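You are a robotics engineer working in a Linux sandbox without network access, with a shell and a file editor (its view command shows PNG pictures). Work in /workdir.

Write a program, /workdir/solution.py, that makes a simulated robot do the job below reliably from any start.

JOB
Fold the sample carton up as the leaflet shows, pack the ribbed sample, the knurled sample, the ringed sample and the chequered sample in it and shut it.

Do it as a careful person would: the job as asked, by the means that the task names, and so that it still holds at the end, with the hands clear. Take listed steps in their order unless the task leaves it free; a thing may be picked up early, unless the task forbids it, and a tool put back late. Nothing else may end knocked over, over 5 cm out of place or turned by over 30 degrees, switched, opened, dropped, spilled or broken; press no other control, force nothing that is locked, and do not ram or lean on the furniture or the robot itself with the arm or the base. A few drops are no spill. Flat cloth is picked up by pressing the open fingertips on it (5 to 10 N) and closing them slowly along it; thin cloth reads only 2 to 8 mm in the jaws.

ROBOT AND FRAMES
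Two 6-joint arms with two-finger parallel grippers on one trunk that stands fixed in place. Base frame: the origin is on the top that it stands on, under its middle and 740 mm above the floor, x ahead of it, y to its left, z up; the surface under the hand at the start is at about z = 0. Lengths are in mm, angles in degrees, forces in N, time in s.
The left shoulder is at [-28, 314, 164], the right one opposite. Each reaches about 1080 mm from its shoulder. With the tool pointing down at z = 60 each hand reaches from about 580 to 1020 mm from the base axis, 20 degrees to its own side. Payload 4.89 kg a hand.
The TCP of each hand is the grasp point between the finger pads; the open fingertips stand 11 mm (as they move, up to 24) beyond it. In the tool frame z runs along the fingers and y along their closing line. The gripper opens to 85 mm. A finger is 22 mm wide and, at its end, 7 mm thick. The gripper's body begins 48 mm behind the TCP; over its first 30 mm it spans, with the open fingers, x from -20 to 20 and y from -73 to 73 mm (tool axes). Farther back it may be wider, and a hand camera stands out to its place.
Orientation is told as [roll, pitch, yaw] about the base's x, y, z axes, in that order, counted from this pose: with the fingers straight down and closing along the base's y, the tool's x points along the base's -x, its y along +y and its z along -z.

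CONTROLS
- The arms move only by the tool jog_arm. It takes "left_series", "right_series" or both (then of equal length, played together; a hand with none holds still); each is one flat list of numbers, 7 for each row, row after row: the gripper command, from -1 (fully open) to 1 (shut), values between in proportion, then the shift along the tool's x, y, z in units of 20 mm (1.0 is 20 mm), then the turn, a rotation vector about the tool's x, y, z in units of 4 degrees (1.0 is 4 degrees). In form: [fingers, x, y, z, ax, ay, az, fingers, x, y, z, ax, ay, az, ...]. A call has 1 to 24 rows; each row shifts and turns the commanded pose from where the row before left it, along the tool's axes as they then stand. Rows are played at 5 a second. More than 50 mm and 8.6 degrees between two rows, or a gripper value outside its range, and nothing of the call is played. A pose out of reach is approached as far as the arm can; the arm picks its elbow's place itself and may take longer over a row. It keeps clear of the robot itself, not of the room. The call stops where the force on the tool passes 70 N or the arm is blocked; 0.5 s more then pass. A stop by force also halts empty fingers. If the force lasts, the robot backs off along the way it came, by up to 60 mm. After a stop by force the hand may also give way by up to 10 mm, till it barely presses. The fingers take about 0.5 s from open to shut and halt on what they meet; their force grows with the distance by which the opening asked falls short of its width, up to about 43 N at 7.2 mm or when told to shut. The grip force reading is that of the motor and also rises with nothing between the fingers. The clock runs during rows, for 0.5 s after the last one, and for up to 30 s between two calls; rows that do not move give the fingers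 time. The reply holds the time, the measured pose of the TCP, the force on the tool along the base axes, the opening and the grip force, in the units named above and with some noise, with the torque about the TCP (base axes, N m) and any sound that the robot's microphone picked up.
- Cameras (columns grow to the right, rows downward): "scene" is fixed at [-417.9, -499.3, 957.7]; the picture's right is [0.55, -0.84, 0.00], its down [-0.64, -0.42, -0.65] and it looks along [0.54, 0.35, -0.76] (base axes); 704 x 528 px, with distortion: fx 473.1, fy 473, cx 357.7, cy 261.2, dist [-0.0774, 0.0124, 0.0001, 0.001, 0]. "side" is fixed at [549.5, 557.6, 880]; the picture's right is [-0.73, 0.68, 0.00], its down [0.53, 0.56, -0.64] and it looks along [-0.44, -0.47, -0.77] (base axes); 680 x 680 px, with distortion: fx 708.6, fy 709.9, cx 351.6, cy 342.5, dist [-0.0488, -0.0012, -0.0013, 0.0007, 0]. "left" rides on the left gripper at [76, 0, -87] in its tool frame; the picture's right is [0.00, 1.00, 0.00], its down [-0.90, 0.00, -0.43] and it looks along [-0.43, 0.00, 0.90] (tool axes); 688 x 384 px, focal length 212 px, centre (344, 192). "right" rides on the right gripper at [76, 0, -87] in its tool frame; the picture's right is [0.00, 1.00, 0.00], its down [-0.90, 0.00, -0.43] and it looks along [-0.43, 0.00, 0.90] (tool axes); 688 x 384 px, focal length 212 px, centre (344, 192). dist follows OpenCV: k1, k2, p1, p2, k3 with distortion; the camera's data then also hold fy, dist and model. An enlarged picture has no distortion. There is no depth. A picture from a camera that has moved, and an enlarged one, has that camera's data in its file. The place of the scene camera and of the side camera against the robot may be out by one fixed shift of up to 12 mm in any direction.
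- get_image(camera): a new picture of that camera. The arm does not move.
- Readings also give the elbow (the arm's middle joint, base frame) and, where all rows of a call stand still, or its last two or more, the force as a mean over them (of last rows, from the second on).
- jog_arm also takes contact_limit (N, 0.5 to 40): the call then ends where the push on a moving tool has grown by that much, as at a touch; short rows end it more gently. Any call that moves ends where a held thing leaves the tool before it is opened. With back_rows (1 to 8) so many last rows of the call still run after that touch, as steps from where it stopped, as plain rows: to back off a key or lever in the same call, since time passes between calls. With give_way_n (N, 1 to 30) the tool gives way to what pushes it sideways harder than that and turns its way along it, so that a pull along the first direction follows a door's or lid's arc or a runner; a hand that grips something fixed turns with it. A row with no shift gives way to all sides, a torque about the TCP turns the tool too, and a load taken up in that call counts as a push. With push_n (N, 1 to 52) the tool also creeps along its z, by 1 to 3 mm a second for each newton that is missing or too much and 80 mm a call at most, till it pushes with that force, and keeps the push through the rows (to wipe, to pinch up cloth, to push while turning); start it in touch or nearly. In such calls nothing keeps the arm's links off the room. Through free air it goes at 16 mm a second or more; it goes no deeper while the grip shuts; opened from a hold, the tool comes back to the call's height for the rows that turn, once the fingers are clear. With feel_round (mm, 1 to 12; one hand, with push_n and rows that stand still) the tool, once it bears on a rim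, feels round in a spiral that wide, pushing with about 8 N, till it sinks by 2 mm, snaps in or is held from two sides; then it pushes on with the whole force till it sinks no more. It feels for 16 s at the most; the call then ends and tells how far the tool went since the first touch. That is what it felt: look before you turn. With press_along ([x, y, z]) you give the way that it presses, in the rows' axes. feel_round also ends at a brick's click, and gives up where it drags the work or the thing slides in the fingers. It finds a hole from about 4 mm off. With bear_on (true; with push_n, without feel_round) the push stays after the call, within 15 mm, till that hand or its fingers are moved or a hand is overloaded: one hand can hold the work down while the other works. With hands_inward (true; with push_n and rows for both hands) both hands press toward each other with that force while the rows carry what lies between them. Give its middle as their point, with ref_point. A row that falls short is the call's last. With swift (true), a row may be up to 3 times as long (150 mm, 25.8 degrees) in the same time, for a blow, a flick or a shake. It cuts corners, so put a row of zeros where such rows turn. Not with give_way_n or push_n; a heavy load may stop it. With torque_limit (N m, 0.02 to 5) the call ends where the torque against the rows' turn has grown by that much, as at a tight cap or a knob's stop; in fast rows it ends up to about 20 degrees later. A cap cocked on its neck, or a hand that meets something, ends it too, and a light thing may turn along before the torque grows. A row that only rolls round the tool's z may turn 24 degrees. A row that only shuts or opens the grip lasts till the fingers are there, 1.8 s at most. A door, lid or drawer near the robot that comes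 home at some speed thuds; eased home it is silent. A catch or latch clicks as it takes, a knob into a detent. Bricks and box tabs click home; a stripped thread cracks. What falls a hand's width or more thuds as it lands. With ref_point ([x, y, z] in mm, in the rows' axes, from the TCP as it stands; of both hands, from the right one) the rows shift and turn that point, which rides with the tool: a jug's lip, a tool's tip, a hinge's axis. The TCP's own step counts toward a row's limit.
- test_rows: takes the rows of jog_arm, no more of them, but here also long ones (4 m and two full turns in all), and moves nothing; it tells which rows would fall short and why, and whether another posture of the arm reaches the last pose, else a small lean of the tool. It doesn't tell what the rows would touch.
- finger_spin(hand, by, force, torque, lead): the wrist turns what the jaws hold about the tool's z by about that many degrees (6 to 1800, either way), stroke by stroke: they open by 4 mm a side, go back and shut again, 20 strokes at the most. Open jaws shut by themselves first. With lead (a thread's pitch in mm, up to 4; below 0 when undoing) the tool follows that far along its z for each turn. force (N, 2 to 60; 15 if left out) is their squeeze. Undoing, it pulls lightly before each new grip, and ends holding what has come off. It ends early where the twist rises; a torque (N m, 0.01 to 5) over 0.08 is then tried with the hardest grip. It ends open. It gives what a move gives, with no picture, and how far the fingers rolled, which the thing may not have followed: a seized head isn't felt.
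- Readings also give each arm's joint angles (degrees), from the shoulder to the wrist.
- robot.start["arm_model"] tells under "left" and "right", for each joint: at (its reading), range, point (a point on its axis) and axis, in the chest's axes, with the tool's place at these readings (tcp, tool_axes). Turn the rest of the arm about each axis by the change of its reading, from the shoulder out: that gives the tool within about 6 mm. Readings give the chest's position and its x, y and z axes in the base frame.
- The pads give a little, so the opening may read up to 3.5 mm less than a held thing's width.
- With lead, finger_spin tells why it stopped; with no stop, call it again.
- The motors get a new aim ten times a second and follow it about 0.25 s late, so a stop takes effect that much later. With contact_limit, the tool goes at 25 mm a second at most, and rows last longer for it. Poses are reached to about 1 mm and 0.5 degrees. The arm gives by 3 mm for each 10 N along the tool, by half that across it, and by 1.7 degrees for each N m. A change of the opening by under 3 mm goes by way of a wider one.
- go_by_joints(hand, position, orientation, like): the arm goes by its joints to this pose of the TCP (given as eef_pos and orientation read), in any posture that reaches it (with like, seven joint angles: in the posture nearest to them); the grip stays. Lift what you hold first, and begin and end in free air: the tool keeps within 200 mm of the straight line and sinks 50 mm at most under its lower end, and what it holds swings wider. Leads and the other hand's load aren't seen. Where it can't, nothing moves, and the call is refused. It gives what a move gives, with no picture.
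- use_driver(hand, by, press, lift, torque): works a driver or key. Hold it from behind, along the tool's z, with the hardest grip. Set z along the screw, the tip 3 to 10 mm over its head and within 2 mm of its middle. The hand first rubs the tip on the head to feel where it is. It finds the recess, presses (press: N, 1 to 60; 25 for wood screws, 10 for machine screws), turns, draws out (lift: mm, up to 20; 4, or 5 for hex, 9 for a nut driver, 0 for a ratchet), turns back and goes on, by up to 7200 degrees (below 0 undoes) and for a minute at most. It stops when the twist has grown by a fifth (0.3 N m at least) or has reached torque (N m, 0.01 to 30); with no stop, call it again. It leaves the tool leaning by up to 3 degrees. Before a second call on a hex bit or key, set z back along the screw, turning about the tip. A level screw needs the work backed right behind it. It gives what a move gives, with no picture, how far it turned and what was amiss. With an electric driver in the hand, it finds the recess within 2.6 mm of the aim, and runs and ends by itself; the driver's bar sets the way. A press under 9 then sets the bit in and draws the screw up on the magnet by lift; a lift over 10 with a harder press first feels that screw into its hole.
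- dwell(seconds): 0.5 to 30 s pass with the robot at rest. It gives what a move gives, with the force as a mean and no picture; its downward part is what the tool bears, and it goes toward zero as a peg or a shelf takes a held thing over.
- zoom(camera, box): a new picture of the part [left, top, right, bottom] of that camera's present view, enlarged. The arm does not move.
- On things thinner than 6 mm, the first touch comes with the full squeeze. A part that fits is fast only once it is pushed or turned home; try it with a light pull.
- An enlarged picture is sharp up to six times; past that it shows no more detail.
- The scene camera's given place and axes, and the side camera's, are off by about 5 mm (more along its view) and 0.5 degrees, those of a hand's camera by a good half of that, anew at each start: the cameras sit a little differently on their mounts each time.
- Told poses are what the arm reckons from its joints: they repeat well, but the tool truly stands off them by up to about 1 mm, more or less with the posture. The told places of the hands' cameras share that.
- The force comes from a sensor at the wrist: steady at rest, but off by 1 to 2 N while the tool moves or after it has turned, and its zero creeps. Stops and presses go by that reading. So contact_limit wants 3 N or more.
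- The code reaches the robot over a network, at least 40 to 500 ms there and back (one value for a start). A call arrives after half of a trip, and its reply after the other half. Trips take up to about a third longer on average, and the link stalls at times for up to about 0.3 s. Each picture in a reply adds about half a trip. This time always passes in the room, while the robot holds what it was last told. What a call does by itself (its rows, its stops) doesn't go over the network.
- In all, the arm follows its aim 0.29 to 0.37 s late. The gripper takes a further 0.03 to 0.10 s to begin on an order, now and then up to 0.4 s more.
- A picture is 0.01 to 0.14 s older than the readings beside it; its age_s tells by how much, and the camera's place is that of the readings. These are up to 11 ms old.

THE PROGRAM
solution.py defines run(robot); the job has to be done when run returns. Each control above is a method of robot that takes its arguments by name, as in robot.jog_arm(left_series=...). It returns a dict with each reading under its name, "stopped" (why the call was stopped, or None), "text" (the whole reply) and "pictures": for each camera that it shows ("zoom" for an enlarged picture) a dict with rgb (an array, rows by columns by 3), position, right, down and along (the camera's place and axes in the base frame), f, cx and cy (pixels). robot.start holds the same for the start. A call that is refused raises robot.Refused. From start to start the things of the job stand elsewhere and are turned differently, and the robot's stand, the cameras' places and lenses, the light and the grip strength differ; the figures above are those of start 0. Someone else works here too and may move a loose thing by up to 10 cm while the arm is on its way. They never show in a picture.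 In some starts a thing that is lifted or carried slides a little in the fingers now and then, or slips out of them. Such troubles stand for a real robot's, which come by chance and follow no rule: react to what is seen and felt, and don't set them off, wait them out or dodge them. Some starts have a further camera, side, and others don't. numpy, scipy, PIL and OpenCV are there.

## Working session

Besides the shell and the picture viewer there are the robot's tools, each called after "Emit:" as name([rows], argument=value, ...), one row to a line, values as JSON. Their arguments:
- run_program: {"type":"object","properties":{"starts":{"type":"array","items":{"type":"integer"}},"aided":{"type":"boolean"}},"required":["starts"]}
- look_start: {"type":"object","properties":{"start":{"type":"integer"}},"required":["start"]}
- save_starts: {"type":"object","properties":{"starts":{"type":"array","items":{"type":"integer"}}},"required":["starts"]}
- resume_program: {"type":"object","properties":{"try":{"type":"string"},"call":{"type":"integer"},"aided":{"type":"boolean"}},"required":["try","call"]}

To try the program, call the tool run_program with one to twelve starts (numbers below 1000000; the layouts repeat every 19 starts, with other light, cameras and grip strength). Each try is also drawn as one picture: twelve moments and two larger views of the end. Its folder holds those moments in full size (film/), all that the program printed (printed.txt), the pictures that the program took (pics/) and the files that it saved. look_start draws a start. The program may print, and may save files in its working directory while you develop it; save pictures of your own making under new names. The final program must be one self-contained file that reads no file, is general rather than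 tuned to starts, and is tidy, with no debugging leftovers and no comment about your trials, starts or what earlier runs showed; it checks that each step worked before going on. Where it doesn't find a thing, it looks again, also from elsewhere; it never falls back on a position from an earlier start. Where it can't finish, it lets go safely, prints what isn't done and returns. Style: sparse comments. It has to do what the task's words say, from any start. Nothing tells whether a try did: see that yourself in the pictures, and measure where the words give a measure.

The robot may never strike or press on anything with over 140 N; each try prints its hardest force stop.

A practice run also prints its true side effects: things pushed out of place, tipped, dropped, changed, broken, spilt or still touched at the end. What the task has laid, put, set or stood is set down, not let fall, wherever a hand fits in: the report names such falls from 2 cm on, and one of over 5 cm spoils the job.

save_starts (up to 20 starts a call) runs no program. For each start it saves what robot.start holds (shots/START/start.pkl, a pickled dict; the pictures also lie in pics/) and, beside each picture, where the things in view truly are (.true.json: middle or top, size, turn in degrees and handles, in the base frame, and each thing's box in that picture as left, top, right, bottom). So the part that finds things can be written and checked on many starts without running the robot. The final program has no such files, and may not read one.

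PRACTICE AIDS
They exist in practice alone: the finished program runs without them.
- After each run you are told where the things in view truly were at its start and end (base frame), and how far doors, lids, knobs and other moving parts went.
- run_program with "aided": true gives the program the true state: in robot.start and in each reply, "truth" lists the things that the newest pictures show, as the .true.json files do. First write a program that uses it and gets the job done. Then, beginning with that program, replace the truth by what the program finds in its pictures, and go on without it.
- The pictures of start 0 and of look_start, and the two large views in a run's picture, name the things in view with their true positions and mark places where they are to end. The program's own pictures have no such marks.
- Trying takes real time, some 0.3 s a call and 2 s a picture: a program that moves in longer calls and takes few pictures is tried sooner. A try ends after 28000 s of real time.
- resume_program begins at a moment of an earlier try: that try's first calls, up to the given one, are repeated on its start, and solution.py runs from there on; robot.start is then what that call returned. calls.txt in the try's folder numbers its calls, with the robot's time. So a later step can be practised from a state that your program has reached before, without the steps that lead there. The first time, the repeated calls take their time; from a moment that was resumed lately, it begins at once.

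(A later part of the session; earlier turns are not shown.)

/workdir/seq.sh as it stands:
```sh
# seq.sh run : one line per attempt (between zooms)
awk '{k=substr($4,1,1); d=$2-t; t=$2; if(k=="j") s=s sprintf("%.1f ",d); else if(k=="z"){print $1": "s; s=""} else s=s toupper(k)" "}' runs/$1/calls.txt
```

Emit:
run_program(starts=[103,104,105,106,107,108,109,110,111,112,113,114])

```text
start 103: the program ran to its end; ended at 236 s after 70 calls; force stops 0; side effects: none; picture: runs/069_start103/film.png
truly, at the start (base frame, mm): sample carton middle [89.0, 235.0, 2.0], turned -155.0 degrees; ribbed sample middle [307.0, -166.0, 16.0], turned 154.0 degrees; sample carton inside top [90.0, 234.0, 3.0], turned -155.0 degrees; knurled sample middle [271.0, -233.0, 16.0], turned 149.0 degrees; ringed sample middle [234.0, -300.0, 16.0], turned 153.0 degrees; chequered sample middle [197.0, -366.0, 16.0], turned 150.0 degrees; sample carton leaflet middle [400.0, 143.0, 133.0], turned -83.0 degrees; sample carton left lid wing middle [270.0, 74.0, 2.0], turned to 0.0 degrees (shut 90.0, open 0.0); sample carton lid flap middle [224.0, -57.0, 2.0], turned to 0.0 degrees (shut 90.0, open 0.0); sample carton lid middle [181.0, 36.0, 2.0], turned to 0.0 degrees (shut 90.0, open 0.0); sample carton left back ear middle [233.0, 178.0, 2.0], turned to 0.0 degrees (shut 90.0, open 0.0); sample board middle [253.0, -265.0, 4.0], turned 151.0 degrees; sample carton right lid wing middle [95.0, -8.0, 2.0], turned to 0.0 degrees (shut 90.0, open 0.0)
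truly, at the end (base frame, mm): sample carton middle [60.0, 176.0, 2.0], turned -153.0 degrees; ribbed sample middle [307.0, -166.0, 16.0], turned 154.0 degrees; sample carton inside top [61.0, 175.0, 3.0], turned -153.0 degrees; knurled sample middle [271.0, -233.0, 16.0], turned 149.0 degrees; ringed sample middle [234.0, -300.0, 16.0], turned 153.0 degrees; chequered sample middle [197.0, -366.0, 16.0], turned 150.0 degrees; sample carton right back ear middle [16.0, 28.0, 2.0], turned to 0.2 degrees (shut 90.0, open 0.0); sample carton back wall middle [112.0, 76.0, 2.0], turned to 0.0 degrees (shut 90.0, open 0.0); sample carton right side middle [-35.0, 127.0, 2.0], turned to 0.2 degrees (shut 90.0, open 0.0); sample carton right lid wing middle [76.0, -66.0, 2.0], turned to 0.1 degrees (shut 90.0, open 0.0); sample carton lid middle [161.0, -19.0, 2.0], turned to -0.0 degrees (shut 90.0, open 0.0); sample carton left back ear middle [206.0, 126.0, 2.0], turned to 0.3 degrees (shut 90.0, open 0.0); sample carton left side middle [155.0, 225.0, 2.0], turned to 0.4 degrees (shut 90.0, open 0.0); sample carton right front ear middle [-87.0, 227.0, 2.0], turned to 0.0 degrees (shut 90.0, open 0.0); sample carton front wall middle [8.0, 276.0, 2.0], turned to -0.0 degrees (shut 90.0, open 0.0); sample carton wall top middle [-5.0, 302.0, 2.0], turned to 0.0 degrees (shut 90.0, open 0.0)
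truly, parts that move: sample carton left lid wing turns from 90 (shut) to 0 (open) degrees: 0 at the start, 0 to 0 on the way, 0 at the end; sample carton lid flap turns from 90 (shut) to 0 (open) degrees: 0 at the start, 0 to 0 on the way, 0 at the end; sample carton lid turns from 90 (shut) to 0 (open) degrees: 0 at the start, 0 to 0 on the way, -0 at the end; sample carton left back ear turns from 90 (shut) to 0 (open) degrees: 0 at the start, 0 to 0.3 on the way, 0.3 at the end; sample carton right lid wing turns from 90 (shut) to 0 (open) degrees: 0 at the start, 0 to 0.1 on the way, 0.1 at the end; sample carton left side turns from 90 (shut) to 0 (open) degrees: -0 at the start, -0 to 0.4 on the way, 0.4 at the end; sample carton back wall turns from 90 (shut) to 0 (open) degrees: -0 at the start, -0 to -0 on the way, 0 at the end; sample carton right back ear turns from 90 (shut) to 0 (open) degrees: 0 at the start, 0 to 0.2 on the way, 0.2 at the end
Trying again: the fingers find no room
Trying again: the fingers find no room
Trying again: the fingers find no room
Trying again: the fingers find no room
Trying again: the fingers find no room
Trying again: the fingers find no room
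Trying again: the fingers find no room
Trying again: the fingers find no room
Not done: fold up the sides; turn in the ears; raise the front wall; roll the front wall over; crease the flap; crease the wings; raise the back wall; pack the samples; shut the lid. Reason: the card does not stay folded.

start 104: the program ran to its end; ended at 1159 s after 542 calls; force stops 0; side effects: none; picture: runs/069_start104/film.png
truly, at the start (base frame, mm): sample carton middle [83.0, 182.0, 2.0], turned 158.0 degrees; ribbed sample middle [190.0, -284.0, 16.0], turned -72.0 degrees; sample carton inside top [82.0, 180.0, 3.0], turned 158.0 degrees; knurled sample middle [263.0, -264.0, 16.0], turned -77.0 degrees; ringed sample middle [337.0, -243.0, 16.0], turned -73.0 degrees; chequered sample middle [410.0, -223.0, 16.0], turned -76.0 degrees; sample carton leaflet middle [461.0, 125.0, 133.0], turned -90.0 degrees; sample carton left side middle [182.0, 142.0, 2.0], turned to -0.0 degrees (shut 90.0, open 0.0); sample board middle [298.0, -254.0, 4.0], turned -74.0 degrees; sample carton left back ear middle [140.0, 38.0, 2.0], turned to 0.0 degrees (shut 90.0, open 0.0)
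truly, at the end (base frame, mm): sample carton middle [148.0, 109.0, 2.0], turned -147.0 degrees; ribbed sample middle [119.0, 80.0, 12.0], turned -146.0 degrees; sample carton inside top [149.0, 108.0, 3.0], turned -147.0 degrees; knurled sample middle [113.0, 140.0, 12.0], turned 124.0 degrees; ringed sample middle [180.0, 132.0, 12.0], turned -57.0 degrees; chequered sample middle [186.0, 72.0, 12.0], turned -56.0 degrees; sample carton left side middle [216.0, 154.0, 27.0], turned to 89.8 degrees (shut 90.0, open 0.0); sample carton left lid wing middle [214.0, 148.0, 32.0], turned to 90.4 degrees (shut 90.0, open 0.0); sample carton left front ear middle [146.0, 208.0, 27.0], turned to 89.6 degrees (shut 90.0, open 0.0); sample carton wall top middle [102.0, 179.0, 53.0], turned to 83.1 degrees (shut 90.0, open 0.0); sample carton lid middle [152.0, 104.0, 52.0], turned to 93.1 degrees (shut 90.0, open 0.0); sample carton leaflet middle [461.0, 125.0, 133.0], turned -90.0 degrees; sample carton lid flap middle [106.0, 172.0, 30.0], turned to 86.7 degrees (shut 90.0, open 0.0); sample carton inner wall middle [104.0, 176.0, 28.0], turned to 96.0 degrees (shut 90.0, open 0.0); sample carton front wall middle [100.0, 182.0, 27.0], turned to 89.5 degrees (shut 90.0, open 0.0); sample carton left back ear middle [238.0, 69.0, 27.0], turned to 89.5 degrees (shut 90.0, open 0.0)
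truly, parts that move: sample carton left side turns from 90 (shut) to 0 (open) degrees: -0 at the start, -0 to 146.4 on the way, 89.8 at the end; sample carton left back ear turns from 90 (shut) to 0 (open) degrees: 0 at the start, -27.9 to 156 on the way, 89.5 at the end; sample carton left front ear turns from 90 (shut) to 0 (open) degrees: -0 at the start, -27.9 to 154.5 on the way, 89.6 at the end; sample carton front wall turns from 90 (shut) to 0 (open) degrees: -0 at the start, -0 to 90.6 on the way, 89.5 at the end; sample carton wall top turns from 90 (shut) to 0 (open) degrees: -0 at the start, -0.9 to 83.3 on the way, 83.1 at the end; sample carton inner wall turns from 90 (shut) to 0 (open) degrees: -0 at the start, -0 to 110.4 on the way, 96 at the end; sample carton back wall turns from 90 (shut) to 0 (open) degrees: -0 at the start, -1.8 to 90.5 on the way, 87.6 at the end; sample carton right side turns from 90 (shut) to 0 (open) degrees: -0 at the start, -0.1 to 146.7 on the way, 88.9 at the end
Trying again: the fold is out of reach

start 105: the program ran to its end; ended at 1090 s after 540 calls; force stops 0; side effects: none; picture: runs/069_start105/film.png
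truly, at the start (base frame, mm): sample carton middle [80.0, 219.0, 2.0], turned 178.0 degrees; ribbed sample middle [272.0, -268.0, 16.0], turned 96.0 degrees; sample carton inside top [80.0, 217.0, 3.0], turned 178.0 degrees; knurled sample middle [196.0, -272.0, 16.0], turned 91.0 degrees; ringed sample middle [120.0, -276.0, 16.0], turned 95.0 degrees; chequered sample middle [44.0, -281.0, 16.0], turned 92.0 degrees; sample carton leaflet middle [443.0, 68.0, 133.0], turned -72.0 degrees
truly, at the end (base frame, mm): sample carton middle [212.0, 84.0, 2.0], turned -167.0 degrees; ribbed sample middle [255.0, 95.0, 12.0], turned 104.0 degrees; sample carton inside top [212.0, 82.0, 3.0], turned -167.0 degrees; knurled sample middle [193.0, 126.0, 12.0], turned -168.0 degrees; ringed sample middle [176.0, 65.0, 12.0], turned 13.0 degrees; chequered sample middle [236.0, 36.0, 12.0], turned 104.0 degrees; sample carton leaflet middle [443.0, 68.0, 133.0], turned -72.0 degrees; sample carton left lid wing middle [288.0, 97.0, 31.0], turned to 90.1 degrees (shut 90.0, open 0.0); sample carton left side middle [291.0, 103.0, 27.0], turned to 89.8 degrees (shut 90.0, open 0.0); sample carton left back ear middle [283.0, 15.0, 27.0], turned to 89.5 degrees (shut 90.0, open 0.0); sample carton lid middle [214.0, 77.0, 51.0], turned to 93.5 degrees (shut 90.0, open 0.0); sample carton back wall middle [232.0, -2.0, 27.0], turned to 87.6 degrees (shut 90.0, open 0.0); sample carton left front ear middle [243.0, 177.0, 27.0], turned to 89.6 degrees (shut 90.0, open 0.0); sample carton wall top middle [192.0, 165.0, 53.0], turned to 88.1 degrees (shut 90.0, open 0.0); sample carton lid flap middle [194.0, 157.0, 28.0], turned to 86.2 degrees (shut 90.0, open 0.0); sample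 carton inner wall middle [193.0, 161.0, 28.0], turned to 91.1 degrees (shut 90.0, open 0.0)
truly, parts that move: sample carton left side turns from 90 (shut) to 0 (open) degrees: -0 at the start, -0 to 147.2 on the way, 89.8 at the end; sample carton left back ear turns from 90 (shut) to 0 (open) degrees: 0 at the start, -29.5 to 155.9 on the way, 89.5 at the end; sample carton left front ear turns from 90 (shut) to 0 (open) degrees: -0 at the start, -29.6 to 155.3 on the way, 89.6 at the end; sample carton back wall turns from 90 (shut) to 0 (open) degrees: -0 at the start, -0.9 to 90.5 on the way, 87.6 at the end; sample carton right back ear turns from 90 (shut) to 0 (open) degrees: 0 at the start, -27.9 to 155 on the way, 89.5 at the end; sample carton lid turns from 90 (shut) to 0 (open) degrees: 0 at the start, -0.9 to 93.5 on the way, 93.5 at the end; sample carton right side turns from 90 (shut) to 0 (open) degrees: -0 at the start, -0 to 146.7 on the way, 90.1 at the end; sample carton left lid wing turns from 90 (shut) to 0 (open) degrees: 0 at the start, 0 to 156.5 on the way, 90.1 at the end
Trying again: the sample is not between the fingers
Trying again: the sample is not where it was

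start 106: the program ran to its end; ended at 1128 s after 536 calls; force stops 0; side effects: none; picture: runs/069_start106/film.png
truly, at the start (base frame, mm): sample carton middle [110.0, 233.0, 2.0], turned 167.0 degrees; ribbed sample middle [389.0, -324.0, 16.0], turned 64.0 degrees; sample carton inside top [109.0, 231.0, 3.0], turned 167.0 degrees; knurled sample middle [322.0, -287.0, 16.0], turned 59.0 degrees; ringed sample middle [256.0, -250.0, 16.0], turned 63.0 degrees; chequered sample middle [189.0, -213.0, 16.0], turned 59.0 degrees; sample carton leaflet middle [443.0, 93.0, 133.0], turned -88.0 degrees; sample board middle [291.0, -269.0, 4.0], turned 61.0 degrees
truly, at the end (base frame, mm): sample carton middle [147.0, 110.0, 2.0], turned -150.0 degrees; ribbed sample middle [182.0, 132.0, 12.0], turned -149.0 degrees; sample carton inside top [148.0, 109.0, 3.0], turned -150.0 degrees; knurled sample middle [116.0, 82.0, 12.0], turned 30.0 degrees; ringed sample middle [181.0, 73.0, 12.0], turned 120.0 degrees; chequered sample middle [114.0, 145.0, 12.0], turned 30.0 degrees; sample carton left side middle [218.0, 151.0, 27.0], turned to 89.5 degrees (shut 90.0, open 0.0); sample carton left lid wing middle [215.0, 145.0, 32.0], turned to 90.6 degrees (shut 90.0, open 0.0); sample carton left front ear middle [151.0, 209.0, 27.0], turned to 89.6 degrees (shut 90.0, open 0.0); sample carton wall top middle [105.0, 183.0, 53.0], turned to 84.4 degrees (shut 90.0, open 0.0); sample carton leaflet middle [443.0, 93.0, 133.0], turned -88.0 degrees; sample carton lid middle [150.0, 104.0, 52.0], turned to 92.9 degrees (shut 90.0, open 0.0); sample carton lid flap middle [109.0, 176.0, 30.0], turned to 86.8 degrees (shut 90.0, open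 0.0); sample carton inner wall middle [107.0, 179.0, 28.0], turned to 94.7 degrees (shut 90.0, open 0.0); sample carton left back ear middle [234.0, 64.0, 27.0], turned to 89.4 degrees (shut 90.0, open 0.0); sample carton front wall middle [104.0, 186.0, 27.0], turned to 89.5 degrees (shut 90.0, open 0.0)
truly, parts that move: sample carton left side turns from 90 (shut) to 0 (open) degrees: -0 at the start, -0 to 147.3 on the way, 89.5 at the end; sample carton left back ear turns from 90 (shut) to 0 (open) degrees: 0 at the start, -29.8 to 155.7 on the way, 89.4 at the end; sample carton left front ear turns from 90 (shut) to 0 (open) degrees: -0 at the start, -29.8 to 158.1 on the way, 89.6 at the end; sample carton back wall turns from 90 (shut) to 0 (open) degrees: -0 at the start, -1.8 to 90.5 on the way, 87.5 at the end; sample carton front wall turns from 90 (shut) to 0 (open) degrees: -0 at the start, -0 to 90.5 on the way, 89.5 at the end; sample carton right back ear turns from 90 (shut) to 0 (open) degrees: 0 at the start, -36.9 to 156 on the way, 89.5 at the end; sample carton right side turns from 90 (shut) to 0 (open) degrees: -0 at the start, -0 to 148.8 on the way, 89.1 at the end; sample carton lid turns from 90 (shut) to 0 (open) degrees: 0 at the start, -0.7 to 92.9 on the way, 92.9 at the end

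start 107: the program ran to its end; ended at 1096 s after 536 calls; force stops 0; side effects: none; picture: runs/069_start107/film.png
truly, at the start (base frame, mm): sample carton middle [72.0, 182.0, 2.0], turned 168.0 degrees; ribbed sample middle [172.0, -270.0, 16.0], turned -99.0 degrees; sample carton inside top [72.0, 180.0, 3.0], turned 168.0 degrees; knurled sample middle [247.0, -284.0, 16.0], turned -103.0 degrees; ringed sample middle [321.0, -299.0, 16.0], turned -99.0 degrees; chequered sample middle [396.0, -314.0, 16.0], turned -103.0 degrees; sample carton leaflet middle [492.0, 83.0, 133.0], turned -75.0 degrees; sample carton left back ear middle [153.0, 50.0, 2.0], turned to 0.0 degrees (shut 90.0, open 0.0); sample carton left side middle [177.0, 159.0, 2.0], turned to -0.0 degrees (shut 90.0, open 0.0); sample carton left lid wing middle [119.0, -56.0, 2.0], turned to 0.0 degrees (shut 90.0, open 0.0); sample carton left front ear middle [201.0, 269.0, 2.0], turned to -0.0 degrees (shut 90.0, open 0.0); sample board middle [282.0, -291.0, 4.0], turned -101.0 degrees
truly, at the end (base frame, mm): sample carton middle [218.0, 136.0, 2.0], turned -172.0 degrees; ribbed sample middle [261.0, 143.0, 12.0], turned -172.0 degrees; sample carton inside top [218.0, 134.0, 3.0], turned -172.0 degrees; knurled sample middle [179.0, 121.0, 12.0], turned -82.0 degrees; ringed sample middle [236.0, 86.0, 12.0], turned -83.0 degrees; chequered sample middle [202.0, 178.0, 12.0], turned 7.0 degrees; sample carton leaflet middle [492.0, 83.0, 133.0], turned -75.0 degrees; sample carton left lid wing middle [295.0, 141.0, 30.0], turned to 90.2 degrees (shut 90.0, open 0.0); sample carton left side middle [299.0, 146.0, 27.0], turned to 89.8 degrees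 (shut 90.0, open 0.0); sample carton left back ear middle [282.0, 60.0, 27.0], turned to 89.5 degrees (shut 90.0, open 0.0); sample carton lid middle [219.0, 129.0, 50.0], turned to 94.2 degrees (shut 90.0, open 0.0); sample carton back wall middle [230.0, 49.0, 27.0], turned to 87.6 degrees (shut 90.0, open 0.0); sample carton left front ear middle [259.0, 225.0, 27.0], turned to 89.6 degrees (shut 90.0, open 0.0); sample carton wall top middle [207.0, 218.0, 53.0], turned to 88.2 degrees (shut 90.0, open 0.0); sample carton lid flap middle [208.0, 210.0, 26.0], turned to 85.5 degrees (shut 90.0, open 0.0); sample carton inner wall middle [208.0, 215.0, 28.0], turned to 91.0 degrees (shut 90.0, open 0.0)
truly, parts that move: sample carton left back ear turns from 90 (shut) to 0 (open) degrees: 0 at the start, -28.1 to 153.6 on the way, 89.5 at the end; sample carton left side turns from 90 (shut) to 0 (open) degrees: -0 at the start, -0 to 146.9 on the way, 89.8 at the end; sample carton left lid wing turns from 90 (shut) to 0 (open) degrees: 0 at the start, 0 to 158.2 on the way, 90.2 at the end; sample carton left front ear turns from 90 (shut) to 0 (open) degrees: -0 at the start, -28.1 to 154.5 on the way, 89.6 at the end; sample carton front wall turns from 90 (shut) to 0 (open) degrees: -0 at the start, -0 to 90.5 on the way, 89.4 at the end; sample carton wall top turns from 90 (shut) to 0 (open) degrees: -0 at the start, -0 to 90.2 on the way, 88.2 at the end; sample carton back wall turns from 90 (shut) to 0 (open) degrees: -0 at the start, -2 to 90.5 on the way, 87.6 at the end; sample carton right side turns from 90 (shut) to 0 (open) degrees: -0 at the start, -0.1 to 148 on the way, 90.2 at the end

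start 108: the program ran to its end; ended at 868 s after 422 calls; force stops 0; side effects: none; picture: runs/069_start108/film.png
truly, at the start (base frame, mm): sample carton middle [37.0, 165.0, 2.0], turned 172.0 degrees; ribbed sample middle [307.0, -293.0, 17.0], turned 66.0 degrees; sample carton inside top [37.0, 164.0, 3.0], turned 172.0 degrees; knurled sample middle [239.0, -259.0, 17.0], turned 61.0 degrees; ringed sample middle [171.0, -225.0, 17.0], turned 65.0 degrees; chequered sample middle [103.0, -192.0, 17.0], turned 62.0 degrees; sample carton leaflet middle [390.0, 105.0, 133.0], turned -97.0 degrees; sample carton left back ear middle [128.0, 40.0, 2.0], turned to 0.0 degrees (shut 90.0, open 0.0); sample board middle [207.0, -243.0, 4.0], turned 63.0 degrees; sample carton left side middle [143.0, 150.0, 2.0], turned to -0.0 degrees (shut 90.0, open 0.0)
truly, at the end (base frame, mm): sample carton middle [47.0, 185.0, 2.0], turned 159.0 degrees; ribbed sample middle [332.0, -310.0, 16.0], turned 59.0 degrees; sample carton inside top [47.0, 183.0, 3.0], turned 159.0 degrees; knurled sample middle [269.0, -267.0, 16.0], turned 54.0 degrees; ringed sample middle [206.0, -225.0, 16.0], turned 58.0 degrees; chequered sample middle [143.0, -182.0, 16.0], turned 54.0 degrees; sample carton right side middle [-28.0, 214.0, 27.0], turned to 90.2 degrees (shut 90.0, open 0.0); sample carton right back ear middle [-33.0, 124.0, 27.0], turned to 85.0 degrees (shut 90.0, open 0.0); sample carton back wall middle [7.0, 80.0, 2.0], turned to -0.3 degrees (shut 90.0, open 0.0); sample carton right front ear middle [29.0, 281.0, 27.0], turned to 89.6 degrees (shut 90.0, open 0.0); sample carton wall top middle [78.0, 262.0, 53.0], turned to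 88.4 degrees (shut 90.0, open 0.0); sample carton left back ear middle [66.0, 86.0, 28.0], turned to 85.9 degrees (shut 90.0, open 0.0); sample carton inner wall middle [76.0, 259.0, 28.0], turned to 90.8 degrees (shut 90.0, open 0.0); sample carton front wall middle [79.0, 265.0, 27.0], turned to 89.4 degrees (shut 90.0, open 0.0); sample carton left side middle [124.0, 155.0, 27.0], turned to 89.2 degrees (shut 90.0, open 0.0); sample carton left front ear middle [127.0, 243.0, 27.0], turned to 89.6 degrees (shut 90.0, open 0.0)
truly, parts that move: sample carton left back ear turns from 90 (shut) to 0 (open) degrees: 0 at the start, -27.9 to 155.7 on the way, 85.9 at the end; sample carton left side turns from 90 (shut) to 0 (open) degrees: -0 at the start, -0 to 146.7 on the way, 89.2 at the end; sample carton left front ear turns from 90 (shut) to 0 (open) degrees: 0 at the start, -27.9 to 149.8 on the way, 89.6 at the end; sample carton back wall turns from 90 (shut) to 0 (open) degrees: -0 at the start, -1.7 to 0.4 on the way, -0.3 at the end; sample carton front wall turns from 90 (shut) to 0 (open) degrees: 0 at the start, 0 to 90 on the way, 89.4 at the end; sample carton left lid wing turns from 90 (shut) to 0 (open) degrees: -0 at the start, -0.2 to 0.4 on the way, 0.4 at the end; sample carton wall top turns from 90 (shut) to 0 (open) degrees: 0 at the start, -0.3 to 89.9 on the way, 88.4 at the end; sample carton right side turns from 90 (shut) to 0 (open) degrees: -0 at the start, -0 to 146.6 on the way, 90.2 at the end
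Trying again: no hand gets to a place to look from
Not done: crease the flap; crease the wings; raise the back wall; pack the samples; shut the lid. Reason: no hand gets to a place to look from.

start 109: the program ran to its end; ended at 1052 s after 511 calls; force stops 0; side effects: none; picture: runs/069_start109/film.png
truly, at the start (base frame, mm): sample carton middle [15.0, 216.0, 2.0], turned 173.0 degrees; ribbed sample middle [41.0, -248.0, 16.0], turned -79.0 degrees; sample carton inside top [15.0, 214.0, 3.0], turned 173.0 degrees; knurled sample middle [116.0, -237.0, 16.0], turned -84.0 degrees; ringed sample middle [191.0, -226.0, 16.0], turned -80.0 degrees; chequered sample middle [266.0, -215.0, 16.0], turned -83.0 degrees; sample carton leaflet middle [437.0, 119.0, 133.0], turned -100.0 degrees
truly, at the end (base frame, mm): sample carton middle [138.0, 115.0, 2.0], turned -140.0 degrees; ribbed sample middle [170.0, 143.0, 12.0], turned -140.0 degrees; sample carton inside top [139.0, 113.0, 3.0], turned -140.0 degrees; knurled sample middle [115.0, 82.0, 12.0], turned -140.0 degrees; ringed sample middle [180.0, 82.0, 12.0], turned -140.0 degrees; chequered sample middle [102.0, 142.0, 12.0], turned 130.0 degrees; sample carton left side middle [201.0, 167.0, 27.0], turned to 89.9 degrees (shut 90.0, open 0.0); sample carton left lid wing middle [200.0, 161.0, 31.0], turned to 90.6 degrees (shut 90.0, open 0.0); sample carton left front ear middle [125.0, 212.0, 27.0], turned to 89.6 degrees (shut 90.0, open 0.0); sample carton wall top middle [85.0, 179.0, 53.0], turned to 83.2 degrees (shut 90.0, open 0.0); sample carton lid middle [143.0, 109.0, 51.0], turned to 93.7 degrees (shut 90.0, open 0.0); sample carton leaflet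 middle [437.0, 119.0, 133.0], turned -100.0 degrees; sample carton inner wall middle [87.0, 176.0, 28.0], turned to 95.9 degrees (shut 90.0, open 0.0); sample carton lid flap middle [90.0, 173.0, 28.0], turned to 86.1 degrees (shut 90.0, open 0.0); sample carton front wall middle [83.0, 181.0, 27.0], turned to 89.5 degrees (shut 90.0, open 0.0); sample carton left back ear middle [232.0, 84.0, 27.0], turned to 89.5 degrees (shut 90.0, open 0.0)
truly, parts that move: sample carton left side turns from 90 (shut) to 0 (open) degrees: -0 at the start, -0 to 146.6 on the way, 89.9 at the end; sample carton left front ear turns from 90 (shut) to 0 (open) degrees: -0 at the start, -27.9 to 153 on the way, 89.6 at the end; sample carton left back ear turns from 90 (shut) to 0 (open) degrees: 0 at the start, -27.9 to 155.3 on the way, 89.5 at the end; sample carton back wall turns from 90 (shut) to 0 (open) degrees: -0 at the start, -1.7 to 90.5 on the way, 87.6 at the end; sample carton lid turns from 90 (shut) to 0 (open) degrees: -0 at the start, -0.9 to 93.7 on the way, 93.7 at the end; sample carton left lid wing turns from 90 (shut) to 0 (open) degrees: 0 at the start, 0 to 156 on the way, 90.6 at the end; sample carton right back ear turns from 90 (shut) to 0 (open) degrees: 0 at the start, -27.9 to 155.2 on the way, 89.6 at the end; sample carton right side turns from 90 (shut) to 0 (open) degrees: -0 at the start, -0 to 146.6 on the way, 88.9 at the end

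start 110: the program ran to its end; ended at 1271 s after 549 calls; force stops 0; side effects: none; picture: runs/069_start110/film.png
truly, at the start (base frame, mm): sample carton middle [171.0, 216.0, 2.0], turned -168.0 degrees; ribbed sample middle [342.0, -255.0, 16.0], turned 89.0 degrees; sample carton inside top [171.0, 214.0, 3.0], turned -168.0 degrees; knurled sample middle [266.0, -250.0, 16.0], turned 84.0 degrees; ringed sample middle [191.0, -245.0, 16.0], turned 88.0 degrees; chequered sample middle [115.0, -241.0, 16.0], turned 85.0 degrees; sample carton leaflet middle [426.0, 121.0, 133.0], turned -77.0 degrees; sample carton left lid wing middle [312.0, 19.0, 2.0], turned to 0.0 degrees (shut 90.0, open 0.0); sample board middle [230.0, -248.0, 4.0], turned 86.0 degrees; sample carton left back ear middle [299.0, 129.0, 2.0], turned to 0.0 degrees (shut 90.0, open 0.0)
truly, at the end (base frame, mm): sample carton middle [102.0, 138.0, 2.0], turned -139.0 degrees; ribbed sample middle [132.0, 166.0, 12.0], turned -139.0 degrees; sample carton inside top [103.0, 137.0, 3.0], turned -139.0 degrees; knurled sample middle [147.0, 105.0, 12.0], turned 130.0 degrees; ringed sample middle [78.0, 103.0, 12.0], turned 130.0 degrees; chequered sample middle [67.0, 166.0, 12.0], turned -49.0 degrees; sample carton left lid wing middle [163.0, 185.0, 31.0], turned to 90.5 degrees (shut 90.0, open 0.0); sample carton left side middle [164.0, 191.0, 27.0], turned to 90.0 degrees (shut 90.0, open 0.0); sample carton left back ear middle [197.0, 109.0, 27.0], turned to 89.5 degrees (shut 90.0, open 0.0); sample carton lid middle [107.0, 132.0, 51.0], turned to 93.6 degrees (shut 90.0, open 0.0); sample carton left front ear middle [88.0, 235.0, 27.0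], turned to 89.6 degrees (shut 90.0, open 0.0); sample carton leaflet middle [426.0, 121.0, 133.0], turned -77.0 degrees; sample carton back wall middle [159.0, 71.0, 27.0], turned to 87.6 degrees (shut 90.0, open 0.0); sample carton wall top middle [48.0, 201.0, 53.0], turned to 83.3 degrees (shut 90.0, open 0.0); sample carton lid flap middle [53.0, 195.0, 28.0], turned to 86.1 degrees (shut 90.0, open 0.0); sample carton inner wall middle [50.0, 198.0, 28.0], turned to 95.9 degrees (shut 90.0, open 0.0)
truly, parts that move: sample carton left lid wing turns from 90 (shut) to 0 (open) degrees: 0 at the start, 0 to 156.4 on the way, 90.5 at the end; sample carton left back ear turns from 90 (shut) to 0 (open) degrees: 0 at the start, -27.9 to 155 on the way, 89.5 at the end; sample carton left side turns from 90 (shut) to 0 (open) degrees: -0 at the start, -0 to 146.7 on the way, 90 at the end; sample carton back wall turns from 90 (shut) to 0 (open) degrees: -0 at the start, -1.6 to 90.5 on the way, 87.6 at the end; sample carton front wall turns from 90 (shut) to 0 (open) degrees: -0 at the start, -0.2 to 90.5 on the way, 89.5 at the end; sample carton right side turns from 90 (shut) to 0 (open) degrees: -0 at the start, -0 to 146.6 on the way, 89.8 at the end; sample carton left front ear turns from 90 (shut) to 0 (open) degrees: -0 at the start, -27.9 to 154.8 on the way, 89.6 at the end; sample carton right back ear turns from 90 (shut) to 0 (open) degrees: 0 at the start, -27.9 to 154.5 on the way, 89.5 at the end

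start 111: the program ran to its end; ended at 1136 s after 509 calls; force stops 0; side effects: none; picture: runs/069_start111/film.png
truly, at the start (base frame, mm): sample carton middle [102.0, 204.0, 2.0], turned -169.0 degrees; ribbed sample middle [4.0, -246.0, 16.0], turned -85.0 degrees; knurled sample middle [80.0, -243.0, 16.0], turned -90.0 degrees; ringed sample middle [156.0, -239.0, 16.0], turned -85.0 degrees; chequered sample middle [232.0, -236.0, 16.0], turned -89.0 degrees; sample carton leaflet middle [453.0, 14.0, 133.0], turned -99.0 degrees; sample carton left lid wing middle [240.0, 5.0, 2.0], turned to 0.0 degrees (shut 90.0, open 0.0); sample carton left back ear middle [228.0, 115.0, 2.0], turned to 0.0 degrees (shut 90.0, open 0.0)
truly, at the end (base frame, mm): sample carton middle [270.0, 148.0, 2.0], turned 176.0 degrees; ribbed sample middle [229.0, 140.0, 12.0], turned 177.0 degrees; sample carton inside top [269.0, 147.0, 3.0], turned 176.0 degrees; knurled sample middle [310.0, 147.0, 12.0], turned -4.0 degrees; ringed sample middle [278.0, 95.0, 12.0], turned -94.0 degrees; chequered sample middle [261.0, 195.0, 12.0], turned 176.0 degrees; sample carton leaflet middle [453.0, 14.0, 133.0], turned -99.0 degrees; sample carton left lid wing middle [346.0, 139.0, 32.0], turned to 90.8 degrees (shut 90.0, open 0.0); sample carton left side middle [351.0, 143.0, 27.0], turned to 89.7 degrees (shut 90.0, open 0.0); sample carton left back ear middle [317.0, 61.0, 27.0], turned to 89.4 degrees (shut 90.0, open 0.0); sample carton lid middle [269.0, 141.0, 51.0], turned to 93.2 degrees (shut 90.0, open 0.0); sample carton back wall middle [264.0, 61.0, 27.0], turned to 87.6 degrees (shut 90.0, open 0.0); sample carton left front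 ear middle [327.0, 228.0, 27.0], turned to 89.6 degrees (shut 90.0, open 0.0); sample carton wall top middle [275.0, 232.0, 53.0], turned to 90.2 degrees (shut 90.0, open 0.0); sample carton lid flap middle [275.0, 223.0, 29.0], turned to 86.6 degrees (shut 90.0, open 0.0); sample carton right back ear middle [211.0, 69.0, 27.0], turned to 89.4 degrees (shut 90.0, open 0.0)
truly, parts that move: sample carton left lid wing turns from 90 (shut) to 0 (open) degrees: 0 at the start, 0 to 155.5 on the way, 90.8 at the end; sample carton left back ear turns from 90 (shut) to 0 (open) degrees: 0 at the start, -28.6 to 155.2 on the way, 89.4 at the end; sample carton left side turns from 90 (shut) to 0 (open) degrees: -0 at the start, -0 to 147 on the way, 89.7 at the end; sample carton back wall turns from 90 (shut) to 0 (open) degrees: -0 at the start, -1.8 to 90.5 on the way, 87.6 at the end; sample carton left front ear turns from 90 (shut) to 0 (open) degrees: -0 at the start, -28.6 to 147.7 on the way, 89.6 at the end; sample carton lid flap turns from 90 (shut) to 0 (open) degrees: 0 at the start, -0.1 to 111.4 on the way, 86.6 at the end; sample carton right back ear turns from 90 (shut) to 0 (open) degrees: 0 at the start, -27.9 to 156.5 on the way, 89.4 at the end; sample carton right side turns from 90 (shut) to 0 (open) degrees: -0 at the start, -0 to 146.7 on the way, 89.5 at the end

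start 112: the program ran to its end; ended at 1078 s after 505 calls; force stops 0; side effects: none; picture: runs/069_start112/film.png
truly, at the start (base frame, mm): sample carton middle [66.0, 236.0, 2.0], turned -146.0 degrees; ribbed sample middle [186.0, -258.0, 16.0], turned -68.0 degrees; sample carton inside top [67.0, 234.0, 3.0], turned -146.0 degrees; knurled sample middle [257.0, -232.0, 16.0], turned -73.0 degrees; ringed sample middle [329.0, -207.0, 16.0], turned -68.0 degrees; chequered sample middle [400.0, -181.0, 16.0], turned -72.0 degrees; sample carton leaflet middle [465.0, 109.0, 133.0], turned -91.0 degrees; sample carton left lid wing middle [270.0, 105.0, 2.0], turned to 0.0 degrees (shut 90.0, open 0.0); sample carton left back ear middle [217.0, 202.0, 2.0], turned to 0.0 degrees (shut 90.0, open 0.0); sample carton lid flap middle [245.0, -31.0, 2.0], turned to 0.0 degrees (shut 90.0, open 0.0); sample carton lid middle [188.0, 54.0, 2.0], turned to 0.0 degrees (shut 90.0, open 0.0)
truly, at the end (base frame, mm): sample carton middle [229.0, 120.0, 2.0], turned -178.0 degrees; ribbed sample middle [270.0, 125.0, 12.0], turned -88.0 degrees; sample carton inside top [229.0, 119.0, 3.0], turned -178.0 degrees; knurled sample middle [242.0, 70.0, 12.0], turned 2.0 degrees; ringed sample middle [188.0, 110.0, 12.0], turned -88.0 degrees; chequered sample middle [215.0, 164.0, 12.0], turned 2.0 degrees; sample carton leaflet middle [465.0, 109.0, 133.0], turned -91.0 degrees; sample carton left side middle [311.0, 124.0, 27.0], turned to 89.7 degrees (shut 90.0, open 0.0); sample carton left lid wing middle [306.0, 119.0, 29.0], turned to 90.8 degrees (shut 90.0, open 0.0); sample carton wall top middle [226.0, 204.0, 52.0], turned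 to 93.9 degrees (shut 90.0, open 0.0); sample carton lid middle [230.0, 113.0, 49.0], turned to 94.6 degrees (shut 90.0, open 0.0); sample carton inner wall middle [226.0, 200.0, 27.0], turned to 85.3 degrees (shut 90.0, open 0.0); sample carton front wall middle [226.0, 207.0, 27.0], turned to 89.5 degrees (shut 90.0, open 0.0); sample carton lid flap middle [226.0, 196.0, 25.0], turned to 85.1 degrees (shut 90.0, open 0.0); sample carton left back ear middle [285.0, 39.0, 27.0], turned to 89.5 degrees (shut 90.0, open 0.0); sample carton back wall middle [233.0, 33.0, 27.0], turned to 87.7 degrees (shut 90.0, open 0.0)
truly, parts that move: sample carton left lid wing turns from 90 (shut) to 0 (open) degrees: 0 at the start, 0 to 156 on the way, 90.8 at the end; sample carton left back ear turns from 90 (shut) to 0 (open) degrees: 0 at the start, -36.5 to 129.5 on the way, 89.5 at the end; sample carton lid flap turns from 90 (shut) to 0 (open) degrees: 0 at the start, 0 to 111 on the way, 85.1 at the end; sample carton lid turns from 90 (shut) to 0 (open) degrees: 0 at the start, -0.7 to 94.6 on the way, 94.6 at the end; sample carton back wall turns from 90 (shut) to 0 (open) degrees: -0 at the start, -1.8 to 90.5 on the way, 87.7 at the end; sample carton left side turns from 90 (shut) to 0 (open) degrees: -0 at the start, -0 to 148.7 on the way, 89.7 at the end; sample carton right back ear turns from 90 (shut) to 0 (open) degrees: 0 at the start, -28.7 to 156.5 on the way, 89.5 at the end; sample carton right side turns from 90 (shut) to 0 (open) degrees: -0 at the start, -0 to 147 on the way, 89.7 at the end

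start 113: the program ran to its end; ended at 1325 s after 630 calls; force stops 0; side effects: none; picture: runs/069_start113/film.png
truly, at the start (base frame, mm): sample carton middle [29.0, 201.0, 2.0], turned -169.0 degrees; ribbed sample middle [42.0, -215.0, 16.0], turned -103.0 degrees; sample carton inside top [29.0, 200.0, 3.0], turned -169.0 degrees; knurled sample middle [115.0, -235.0, 16.0], turned -108.0 degrees; ringed sample middle [188.0, -255.0, 16.0], turned -104.0 degrees; chequered sample middle [262.0, -276.0, 16.0], turned -107.0 degrees; sample carton leaflet middle [450.0, 109.0, 133.0], turned -78.0 degrees; sample carton left lid wing middle [166.0, 1.0, 2.0], turned to 0.0 degrees (shut 90.0, open 0.0); sample carton left back ear middle [155.0, 112.0, 2.0], turned to 0.0 degrees (shut 90.0, open 0.0)
truly, at the end (base frame, mm): sample carton middle [239.0, 101.0, 2.0], turned -165.0 degrees; ribbed sample middle [203.0, 82.0, 12.0], turned 15.0 degrees; sample carton inside top [239.0, 99.0, 3.0], turned -165.0 degrees; knurled sample middle [276.0, 112.0, 12.0], turned -165.0 degrees; ringed sample middle [265.0, 52.0, 12.0], turned 105.0 degrees; chequered sample middle [218.0, 140.0, 12.0], turned -165.0 degrees; sample carton leaflet middle [450.0, 109.0, 133.0], turned -78.0 degrees; sample carton left lid wing middle [314.0, 116.0, 29.0], turned to 90.2 degrees (shut 90.0, open 0.0); sample carton left side middle [317.0, 122.0, 27.0], turned to 90.1 degrees (shut 90.0, open 0.0); sample carton left back ear middle [312.0, 34.0, 27.0], turned to 89.5 degrees (shut 90.0, open 0.0); sample carton lid middle [241.0, 94.0, 49.0], turned to 94.6 degrees (shut 90.0, open 0.0); sample carton back wall middle [262.0, 16.0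, 27.0], turned to 87.7 degrees (shut 90.0, open 0.0); sample carton left front ear middle [267.0, 195.0, 27.0], turned to 89.6 degrees (shut 90.0, open 0.0); sample carton wall top middle [217.0, 181.0, 53.0], turned to 85.7 degrees (shut 90.0, open 0.0); sample carton inner wall middle [218.0, 178.0, 28.0], turned to 93.4 degrees (shut 90.0, open 0.0); sample carton lid flap middle [219.0, 173.0, 25.0], turned to 85.1 degrees (shut 90.0, open 0.0)
truly, parts that move: sample carton left lid wing turns from 90 (shut) to 0 (open) degrees: 0 at the start, 0 to 158.2 on the way, 90.2 at the end; sample carton left back ear turns from 90 (shut) to 0 (open) degrees: 0 at the start, -27.9 to 155 on the way, 89.5 at the end; sample carton left side turns from 90 (shut) to 0 (open) degrees: -0 at the start, -0 to 146.7 on the way, 90.1 at the end; sample carton back wall turns from 90 (shut) to 0 (open) degrees: -0 at the start, -2.5 to 90.5 on the way, 87.7 at the end; sample carton right back ear turns from 90 (shut) to 0 (open) degrees: 0 at the start, -27.9 to 152.1 on the way, 89.5 at the end; sample carton lid turns from 90 (shut) to 0 (open) degrees: 0 at the start, -0.9 to 94.7 on the way, 94.6 at the end; sample carton right side turns from 90 (shut) to 0 (open) degrees: -0 at the start, -0 to 146.8 on the way, 90 at the end; sample carton right lid wing turns from 90 (shut) to 0 (open) degrees: 0 at the start, 0 to 158 on the way, 94.1 at the end
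Trying again: the tabs do not click home

start 114: the program ran to its end; ended at 1453 s after 635 calls; force stops 0; side effects: none; picture: runs/069_start114/film.png
truly, at the start (base frame, mm): sample carton middle [20.0, 165.0, 2.0], turned 165.0 degrees; ribbed sample middle [97.0, -279.0, 16.0], turned -62.0 degrees; sample carton inside top [20.0, 164.0, 3.0], turned 165.0 degrees; knurled sample middle [166.0, -246.0, 16.0], turned -67.0 degrees; ringed sample middle [235.0, -214.0, 16.0], turned -63.0 degrees; chequered sample middle [304.0, -182.0, 16.0], turned -67.0 degrees; sample carton leaflet middle [410.0, 188.0, 133.0], turned -100.0 degrees; sample board middle [199.0, -231.0, 4.0], turned -65.0 degrees; sample carton left back ear middle [95.0, 30.0, 2.0], turned to 0.0 degrees (shut 90.0, open 0.0); sample carton left side middle [124.0, 137.0, 2.0], turned to -0.0 degrees (shut 90.0, open 0.0)
truly, at the end (base frame, mm): sample carton middle [120.0, 120.0, 2.0], turned -142.0 degrees; ribbed sample middle [93.0, 87.0, 12.0], turned -142.0 degrees; sample carton inside top [121.0, 118.0, 3.0], turned -142.0 degrees; knurled sample middle [81.0, 149.0, 12.0], turned 128.0 degrees; ringed sample middle [151.0, 145.0, 12.0], turned 38.0 degrees; chequered sample middle [161.0, 85.0, 12.0], turned 38.0 degrees; sample carton leaflet middle [410.0, 188.0, 133.0], turned -100.0 degrees; sample carton left side middle [185.0, 170.0, 27.0], turned to 90.1 degrees (shut 90.0, open 0.0); sample carton left lid wing middle [183.0, 163.0, 30.0], turned to 92.4 degrees (shut 90.0, open 0.0); sample carton left front ear middle [111.0, 218.0, 27.0], turned to 89.6 degrees (shut 90.0, open 0.0); sample carton wall top middle [69.0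, 186.0, 53.0], turned to 84.3 degrees (shut 90.0, open 0.0); sample carton lid middle [125.0, 114.0, 50.0], turned to 93.9 degrees (shut 90.0, open 0.0); sample carton inner wall middle [72.0, 183.0, 28.0], turned to 94.9 degrees (shut 90.0, open 0.0); sample carton lid flap middle [74.0, 179.0, 27.0], turned to 85.9 degrees (shut 90.0, open 0.0); sample carton left back ear middle [213.0, 86.0, 27.0], turned to 89.5 degrees (shut 90.0, open 0.0); sample carton front wall middle [67.0, 189.0, 27.0], turned to 89.5 degrees (shut 90.0, open 0.0)
truly, parts that move: sample carton left back ear turns from 90 (shut) to 0 (open) degrees: 0 at the start, -31.6 to 127.6 on the way, 89.5 at the end; sample carton left side turns from 90 (shut) to 0 (open) degrees: -0 at the start, -0 to 147.6 on the way, 90.1 at the end; sample carton left front ear turns from 90 (shut) to 0 (open) degrees: -0 at the start, -31.6 to 141.3 on the way, 89.6 at the end; sample carton back wall turns from 90 (shut) to 0 (open) degrees: -0 at the start, -1.9 to 90.5 on the way, 87.6 at the end; sample carton left lid wing turns from 90 (shut) to 0 (open) degrees: 0 at the start, 0 to 156.5 on the way, 92.4 at the end; sample carton front wall turns from 90 (shut) to 0 (open) degrees: -0 at the start, -1.4 to 90.5 on the way, 89.5 at the end; sample carton right side turns from 90 (shut) to 0 (open) degrees: -0 at the start, -0 to 146.6 on the way, 90.3 at the end; sample carton lid turns from 90 (shut) to 0 (open) degrees: 0 at the start, -1.2 to 93.9 on the way, 93.9 at the end
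Trying again: the fold is out of reach
Trying again: the sample is not where it was
```

```bash
cd /workdir
sh seq.sh 069_start103 | tail -14; echo; sh seq.sh 069_start108 | tail -12 | cut -c1-700; tail -5 runs/069_start108/calls.txt; ls runs/069_start108/pics | grep png | tail -8 | tr '\n' ' '; ls runs/069_start103/pics | grep png | tr '\n' ' '
```

```text
21: T 5.5 3.0 
25: T 5.5 3.0 
28: T 5.1 
31: T 2.7 
34: T 1.5 
46: T 5.6 2.1 G 1.2 2.0 2.5 2.5 1.5 T 2.6 
49: T 1.7 
52: T 1.5 
55: T 1.5 
58: T 1.6 
61: T 1.5 
64: T 1.5 
67: T 1.5 
70: T 1.5 

97: T 5.7 4.3 G G 1.6 2.1 T 2.5 2.9 1.1 2.0 1.2 1.3 3.8 4.5 D 2.3 1.4 T 5.7 4.5 T 3.1 
118: T 5.6 4.4 G G 1.6 2.0 T 2.5 2.2 5.6 5.7 2.1 2.7 1.5 T 5.7 3.9 T 2.6 
130: T 3.9 G 1.4 2.1 1.5 2.5 1.6 T 5.6 1.1 
147: T 5.8 3.4 G G 1.5 2.1 T 2.7 5.7 5.7 4.1 1.5 T 5.7 3.3 
159: T 6.3 1.1 G 1.4 2.1 1.5 4.9 1.7 T 4.1 
176: T 6.4 4.5 G G 1.5 2.0 T 2.5 5.6 5.7 4.1 1.5 T 6.3 1.8 
189: T 5.6 1.9 G 1.4 2.1 1.4 5.7 2.1 1.7 T 3.5 
200: T 3.9 G 1.5 2.1 1.4 3.1 1.7 T 5.1 
217: T 5.6 3.1 G G 1.6 2.0 T 2.5 5.7 5.6 1.1 1.5 T 5.7 2.9 
239: T 6.4 5.7 G G 1.6 2.0 T 2.5 5.6 4.9 4.3 1.5 T 6.4 6.2 T 3.4 T 6.3 4.2 
260: T 6.0 1.7 G G 1.5 2.0 T 2.5 2.8 1.1 1.9 1.2 1.3 5.6 2.9 1.5 T 5.7 4.9 
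300: T 5.6 3.1 G G 1.5 2.1 T 2.5 5.6 4.9 1.4 T 5.7 1.7 1.5 2.5 1.4 1.5 1.4 1.5 1.0 1.5 1.7 1.9 1.4 1.5 1.4 1.6 1.1 1.4 1.7 1.3 1.4 T 6.3 3.1 T 3.3 
418 863.0 s jog_arm
419 864.7 s jog_arm
420 865.8 s jog_arm
421 866.8 s jog_arm
422 867.9 s jog_arm
283_zoom.png 288_right.png 289_left.png 306_zoom.png 310_right.png 311_left.png 348_zoom.png 352_left.png 000_left.png 000_right.png 000_scene.png 000_side.png 006_left.png 007_right.png 011_left.png 012_right.png 017_zoom.png 021_zoom.png 026_zoom.png 031_zoom.png 035_zoom.png 038_zoom.png 042_zoom.png 047_left.png 057_zoom.png 061_zoom.png 065_zoom.png 069_zoom.png 073_zoom.png 077_zoom.png 081_zoom.png 085_zoom.png 089_zoom.png 
```

View /workdir/runs/069_start108/film.png

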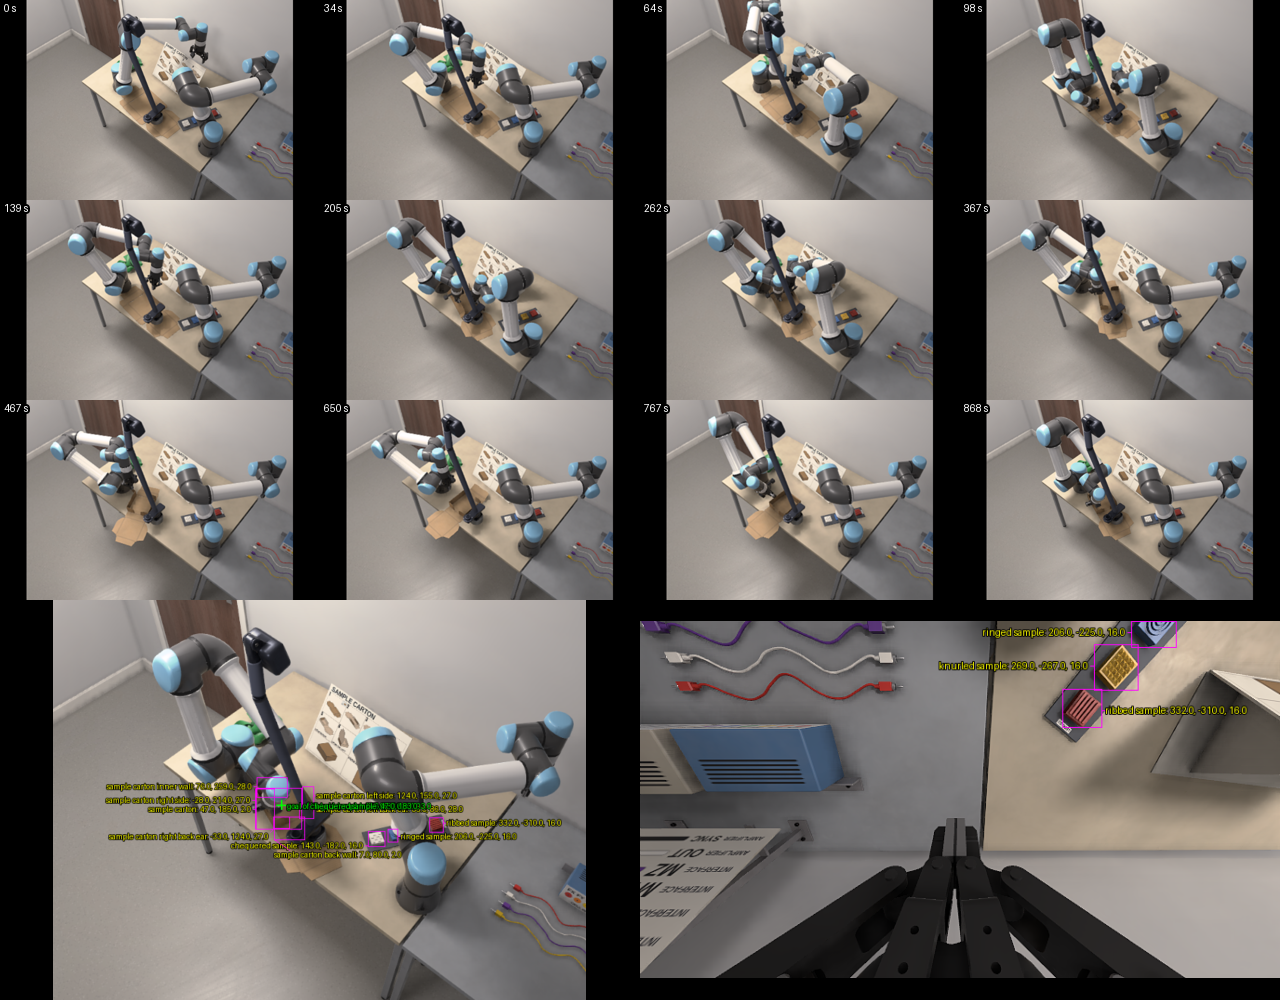

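```bash
cd /workdir; sed -n '301,422p' runs/069_start108/calls.txt | awk '{k=substr($4,1,1); d=$2-t; t=$2; if(k=="j") printf("%.1f ",d); else printf("%s(%.0f) ",toupper(k),d)}'; echo; ls runs/069_start108/film; cat runs/069_start108/pics/352_left.json; python3 - <<'E'
import cv2,numpy as np,glob
g=[cv2.resize(cv2.imread(f),(688,384)) for f in ['runs/069_start108/pics/348_zoom.png','runs/069_start108/pics/352_left.png','runs/069_start103/pics/042_zoom.png','runs/069_start103/pics/057_zoom.png']]
cv2.imwrite('tmp/v.png',np.vstack([np.hstack(g[:2]),np.hstack(g[2:])]))
E
```

```text
T(762) 5.7 G(0) 1.5 2.1 1.5 5.6 1.5 1.7 T(0) T(0) T(0) 1.7 1.0 1.1 T(0) T(0) T(0) 1.7 1.0 1.1 T(0) T(0) T(0) 1.7 1.1 1.1 T(0) T(0) T(0) 1.1 1.0 T(0) T(0) T(0) 1.0 1.1 T(0) T(0) T(0) 1.0 1.1 1.6 1.1 1.7 1.1 T(0) T(0) T(0) 1.1 1.1 T(0) T(0) T(0) 1.1 1.1 T(0) T(0) T(0) 1.0 1.1 1.7 1.1 1.7 1.1 1.1 1.1 T(0) T(0) T(0) 1.1 1.1 T(0) T(0) T(0) 1.1 1.1 T(0) T(0) T(0) 1.2 1.1 T(0) T(0) T(0) 1.1 1.1 T(0) T(0) T(0) 1.1 1.0 T(0) T(0) T(0) 1.1 1.1 1.7 1.1 1.7 1.1 T(0) T(0) T(0) 1.1 1.0 T(0) T(0) T(0) 1.2 1.1 T(0) T(0) T(0) 1.1 1.1 1.7 1.0 1.7 1.1 1.0 1.1 
00_0s.png
01_34s.png
02_64s.png
03_98s.png
04_139s.png
05_205s.png
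06_262s.png
07_367s.png
08_467s.png
09_650s.png
10_767s.png
11_868s.png
{"position": [20.7, 229.5, 223.1], "right": [-0.037, -0.9993, 0.0039], "down": [-0.9961, 0.0365, -0.0801], "along": [0.0799, -0.0068, -0.9968], "f": 212.2, "cx": 344.0, "cy": 192.0, "age_s": 0.052}
```

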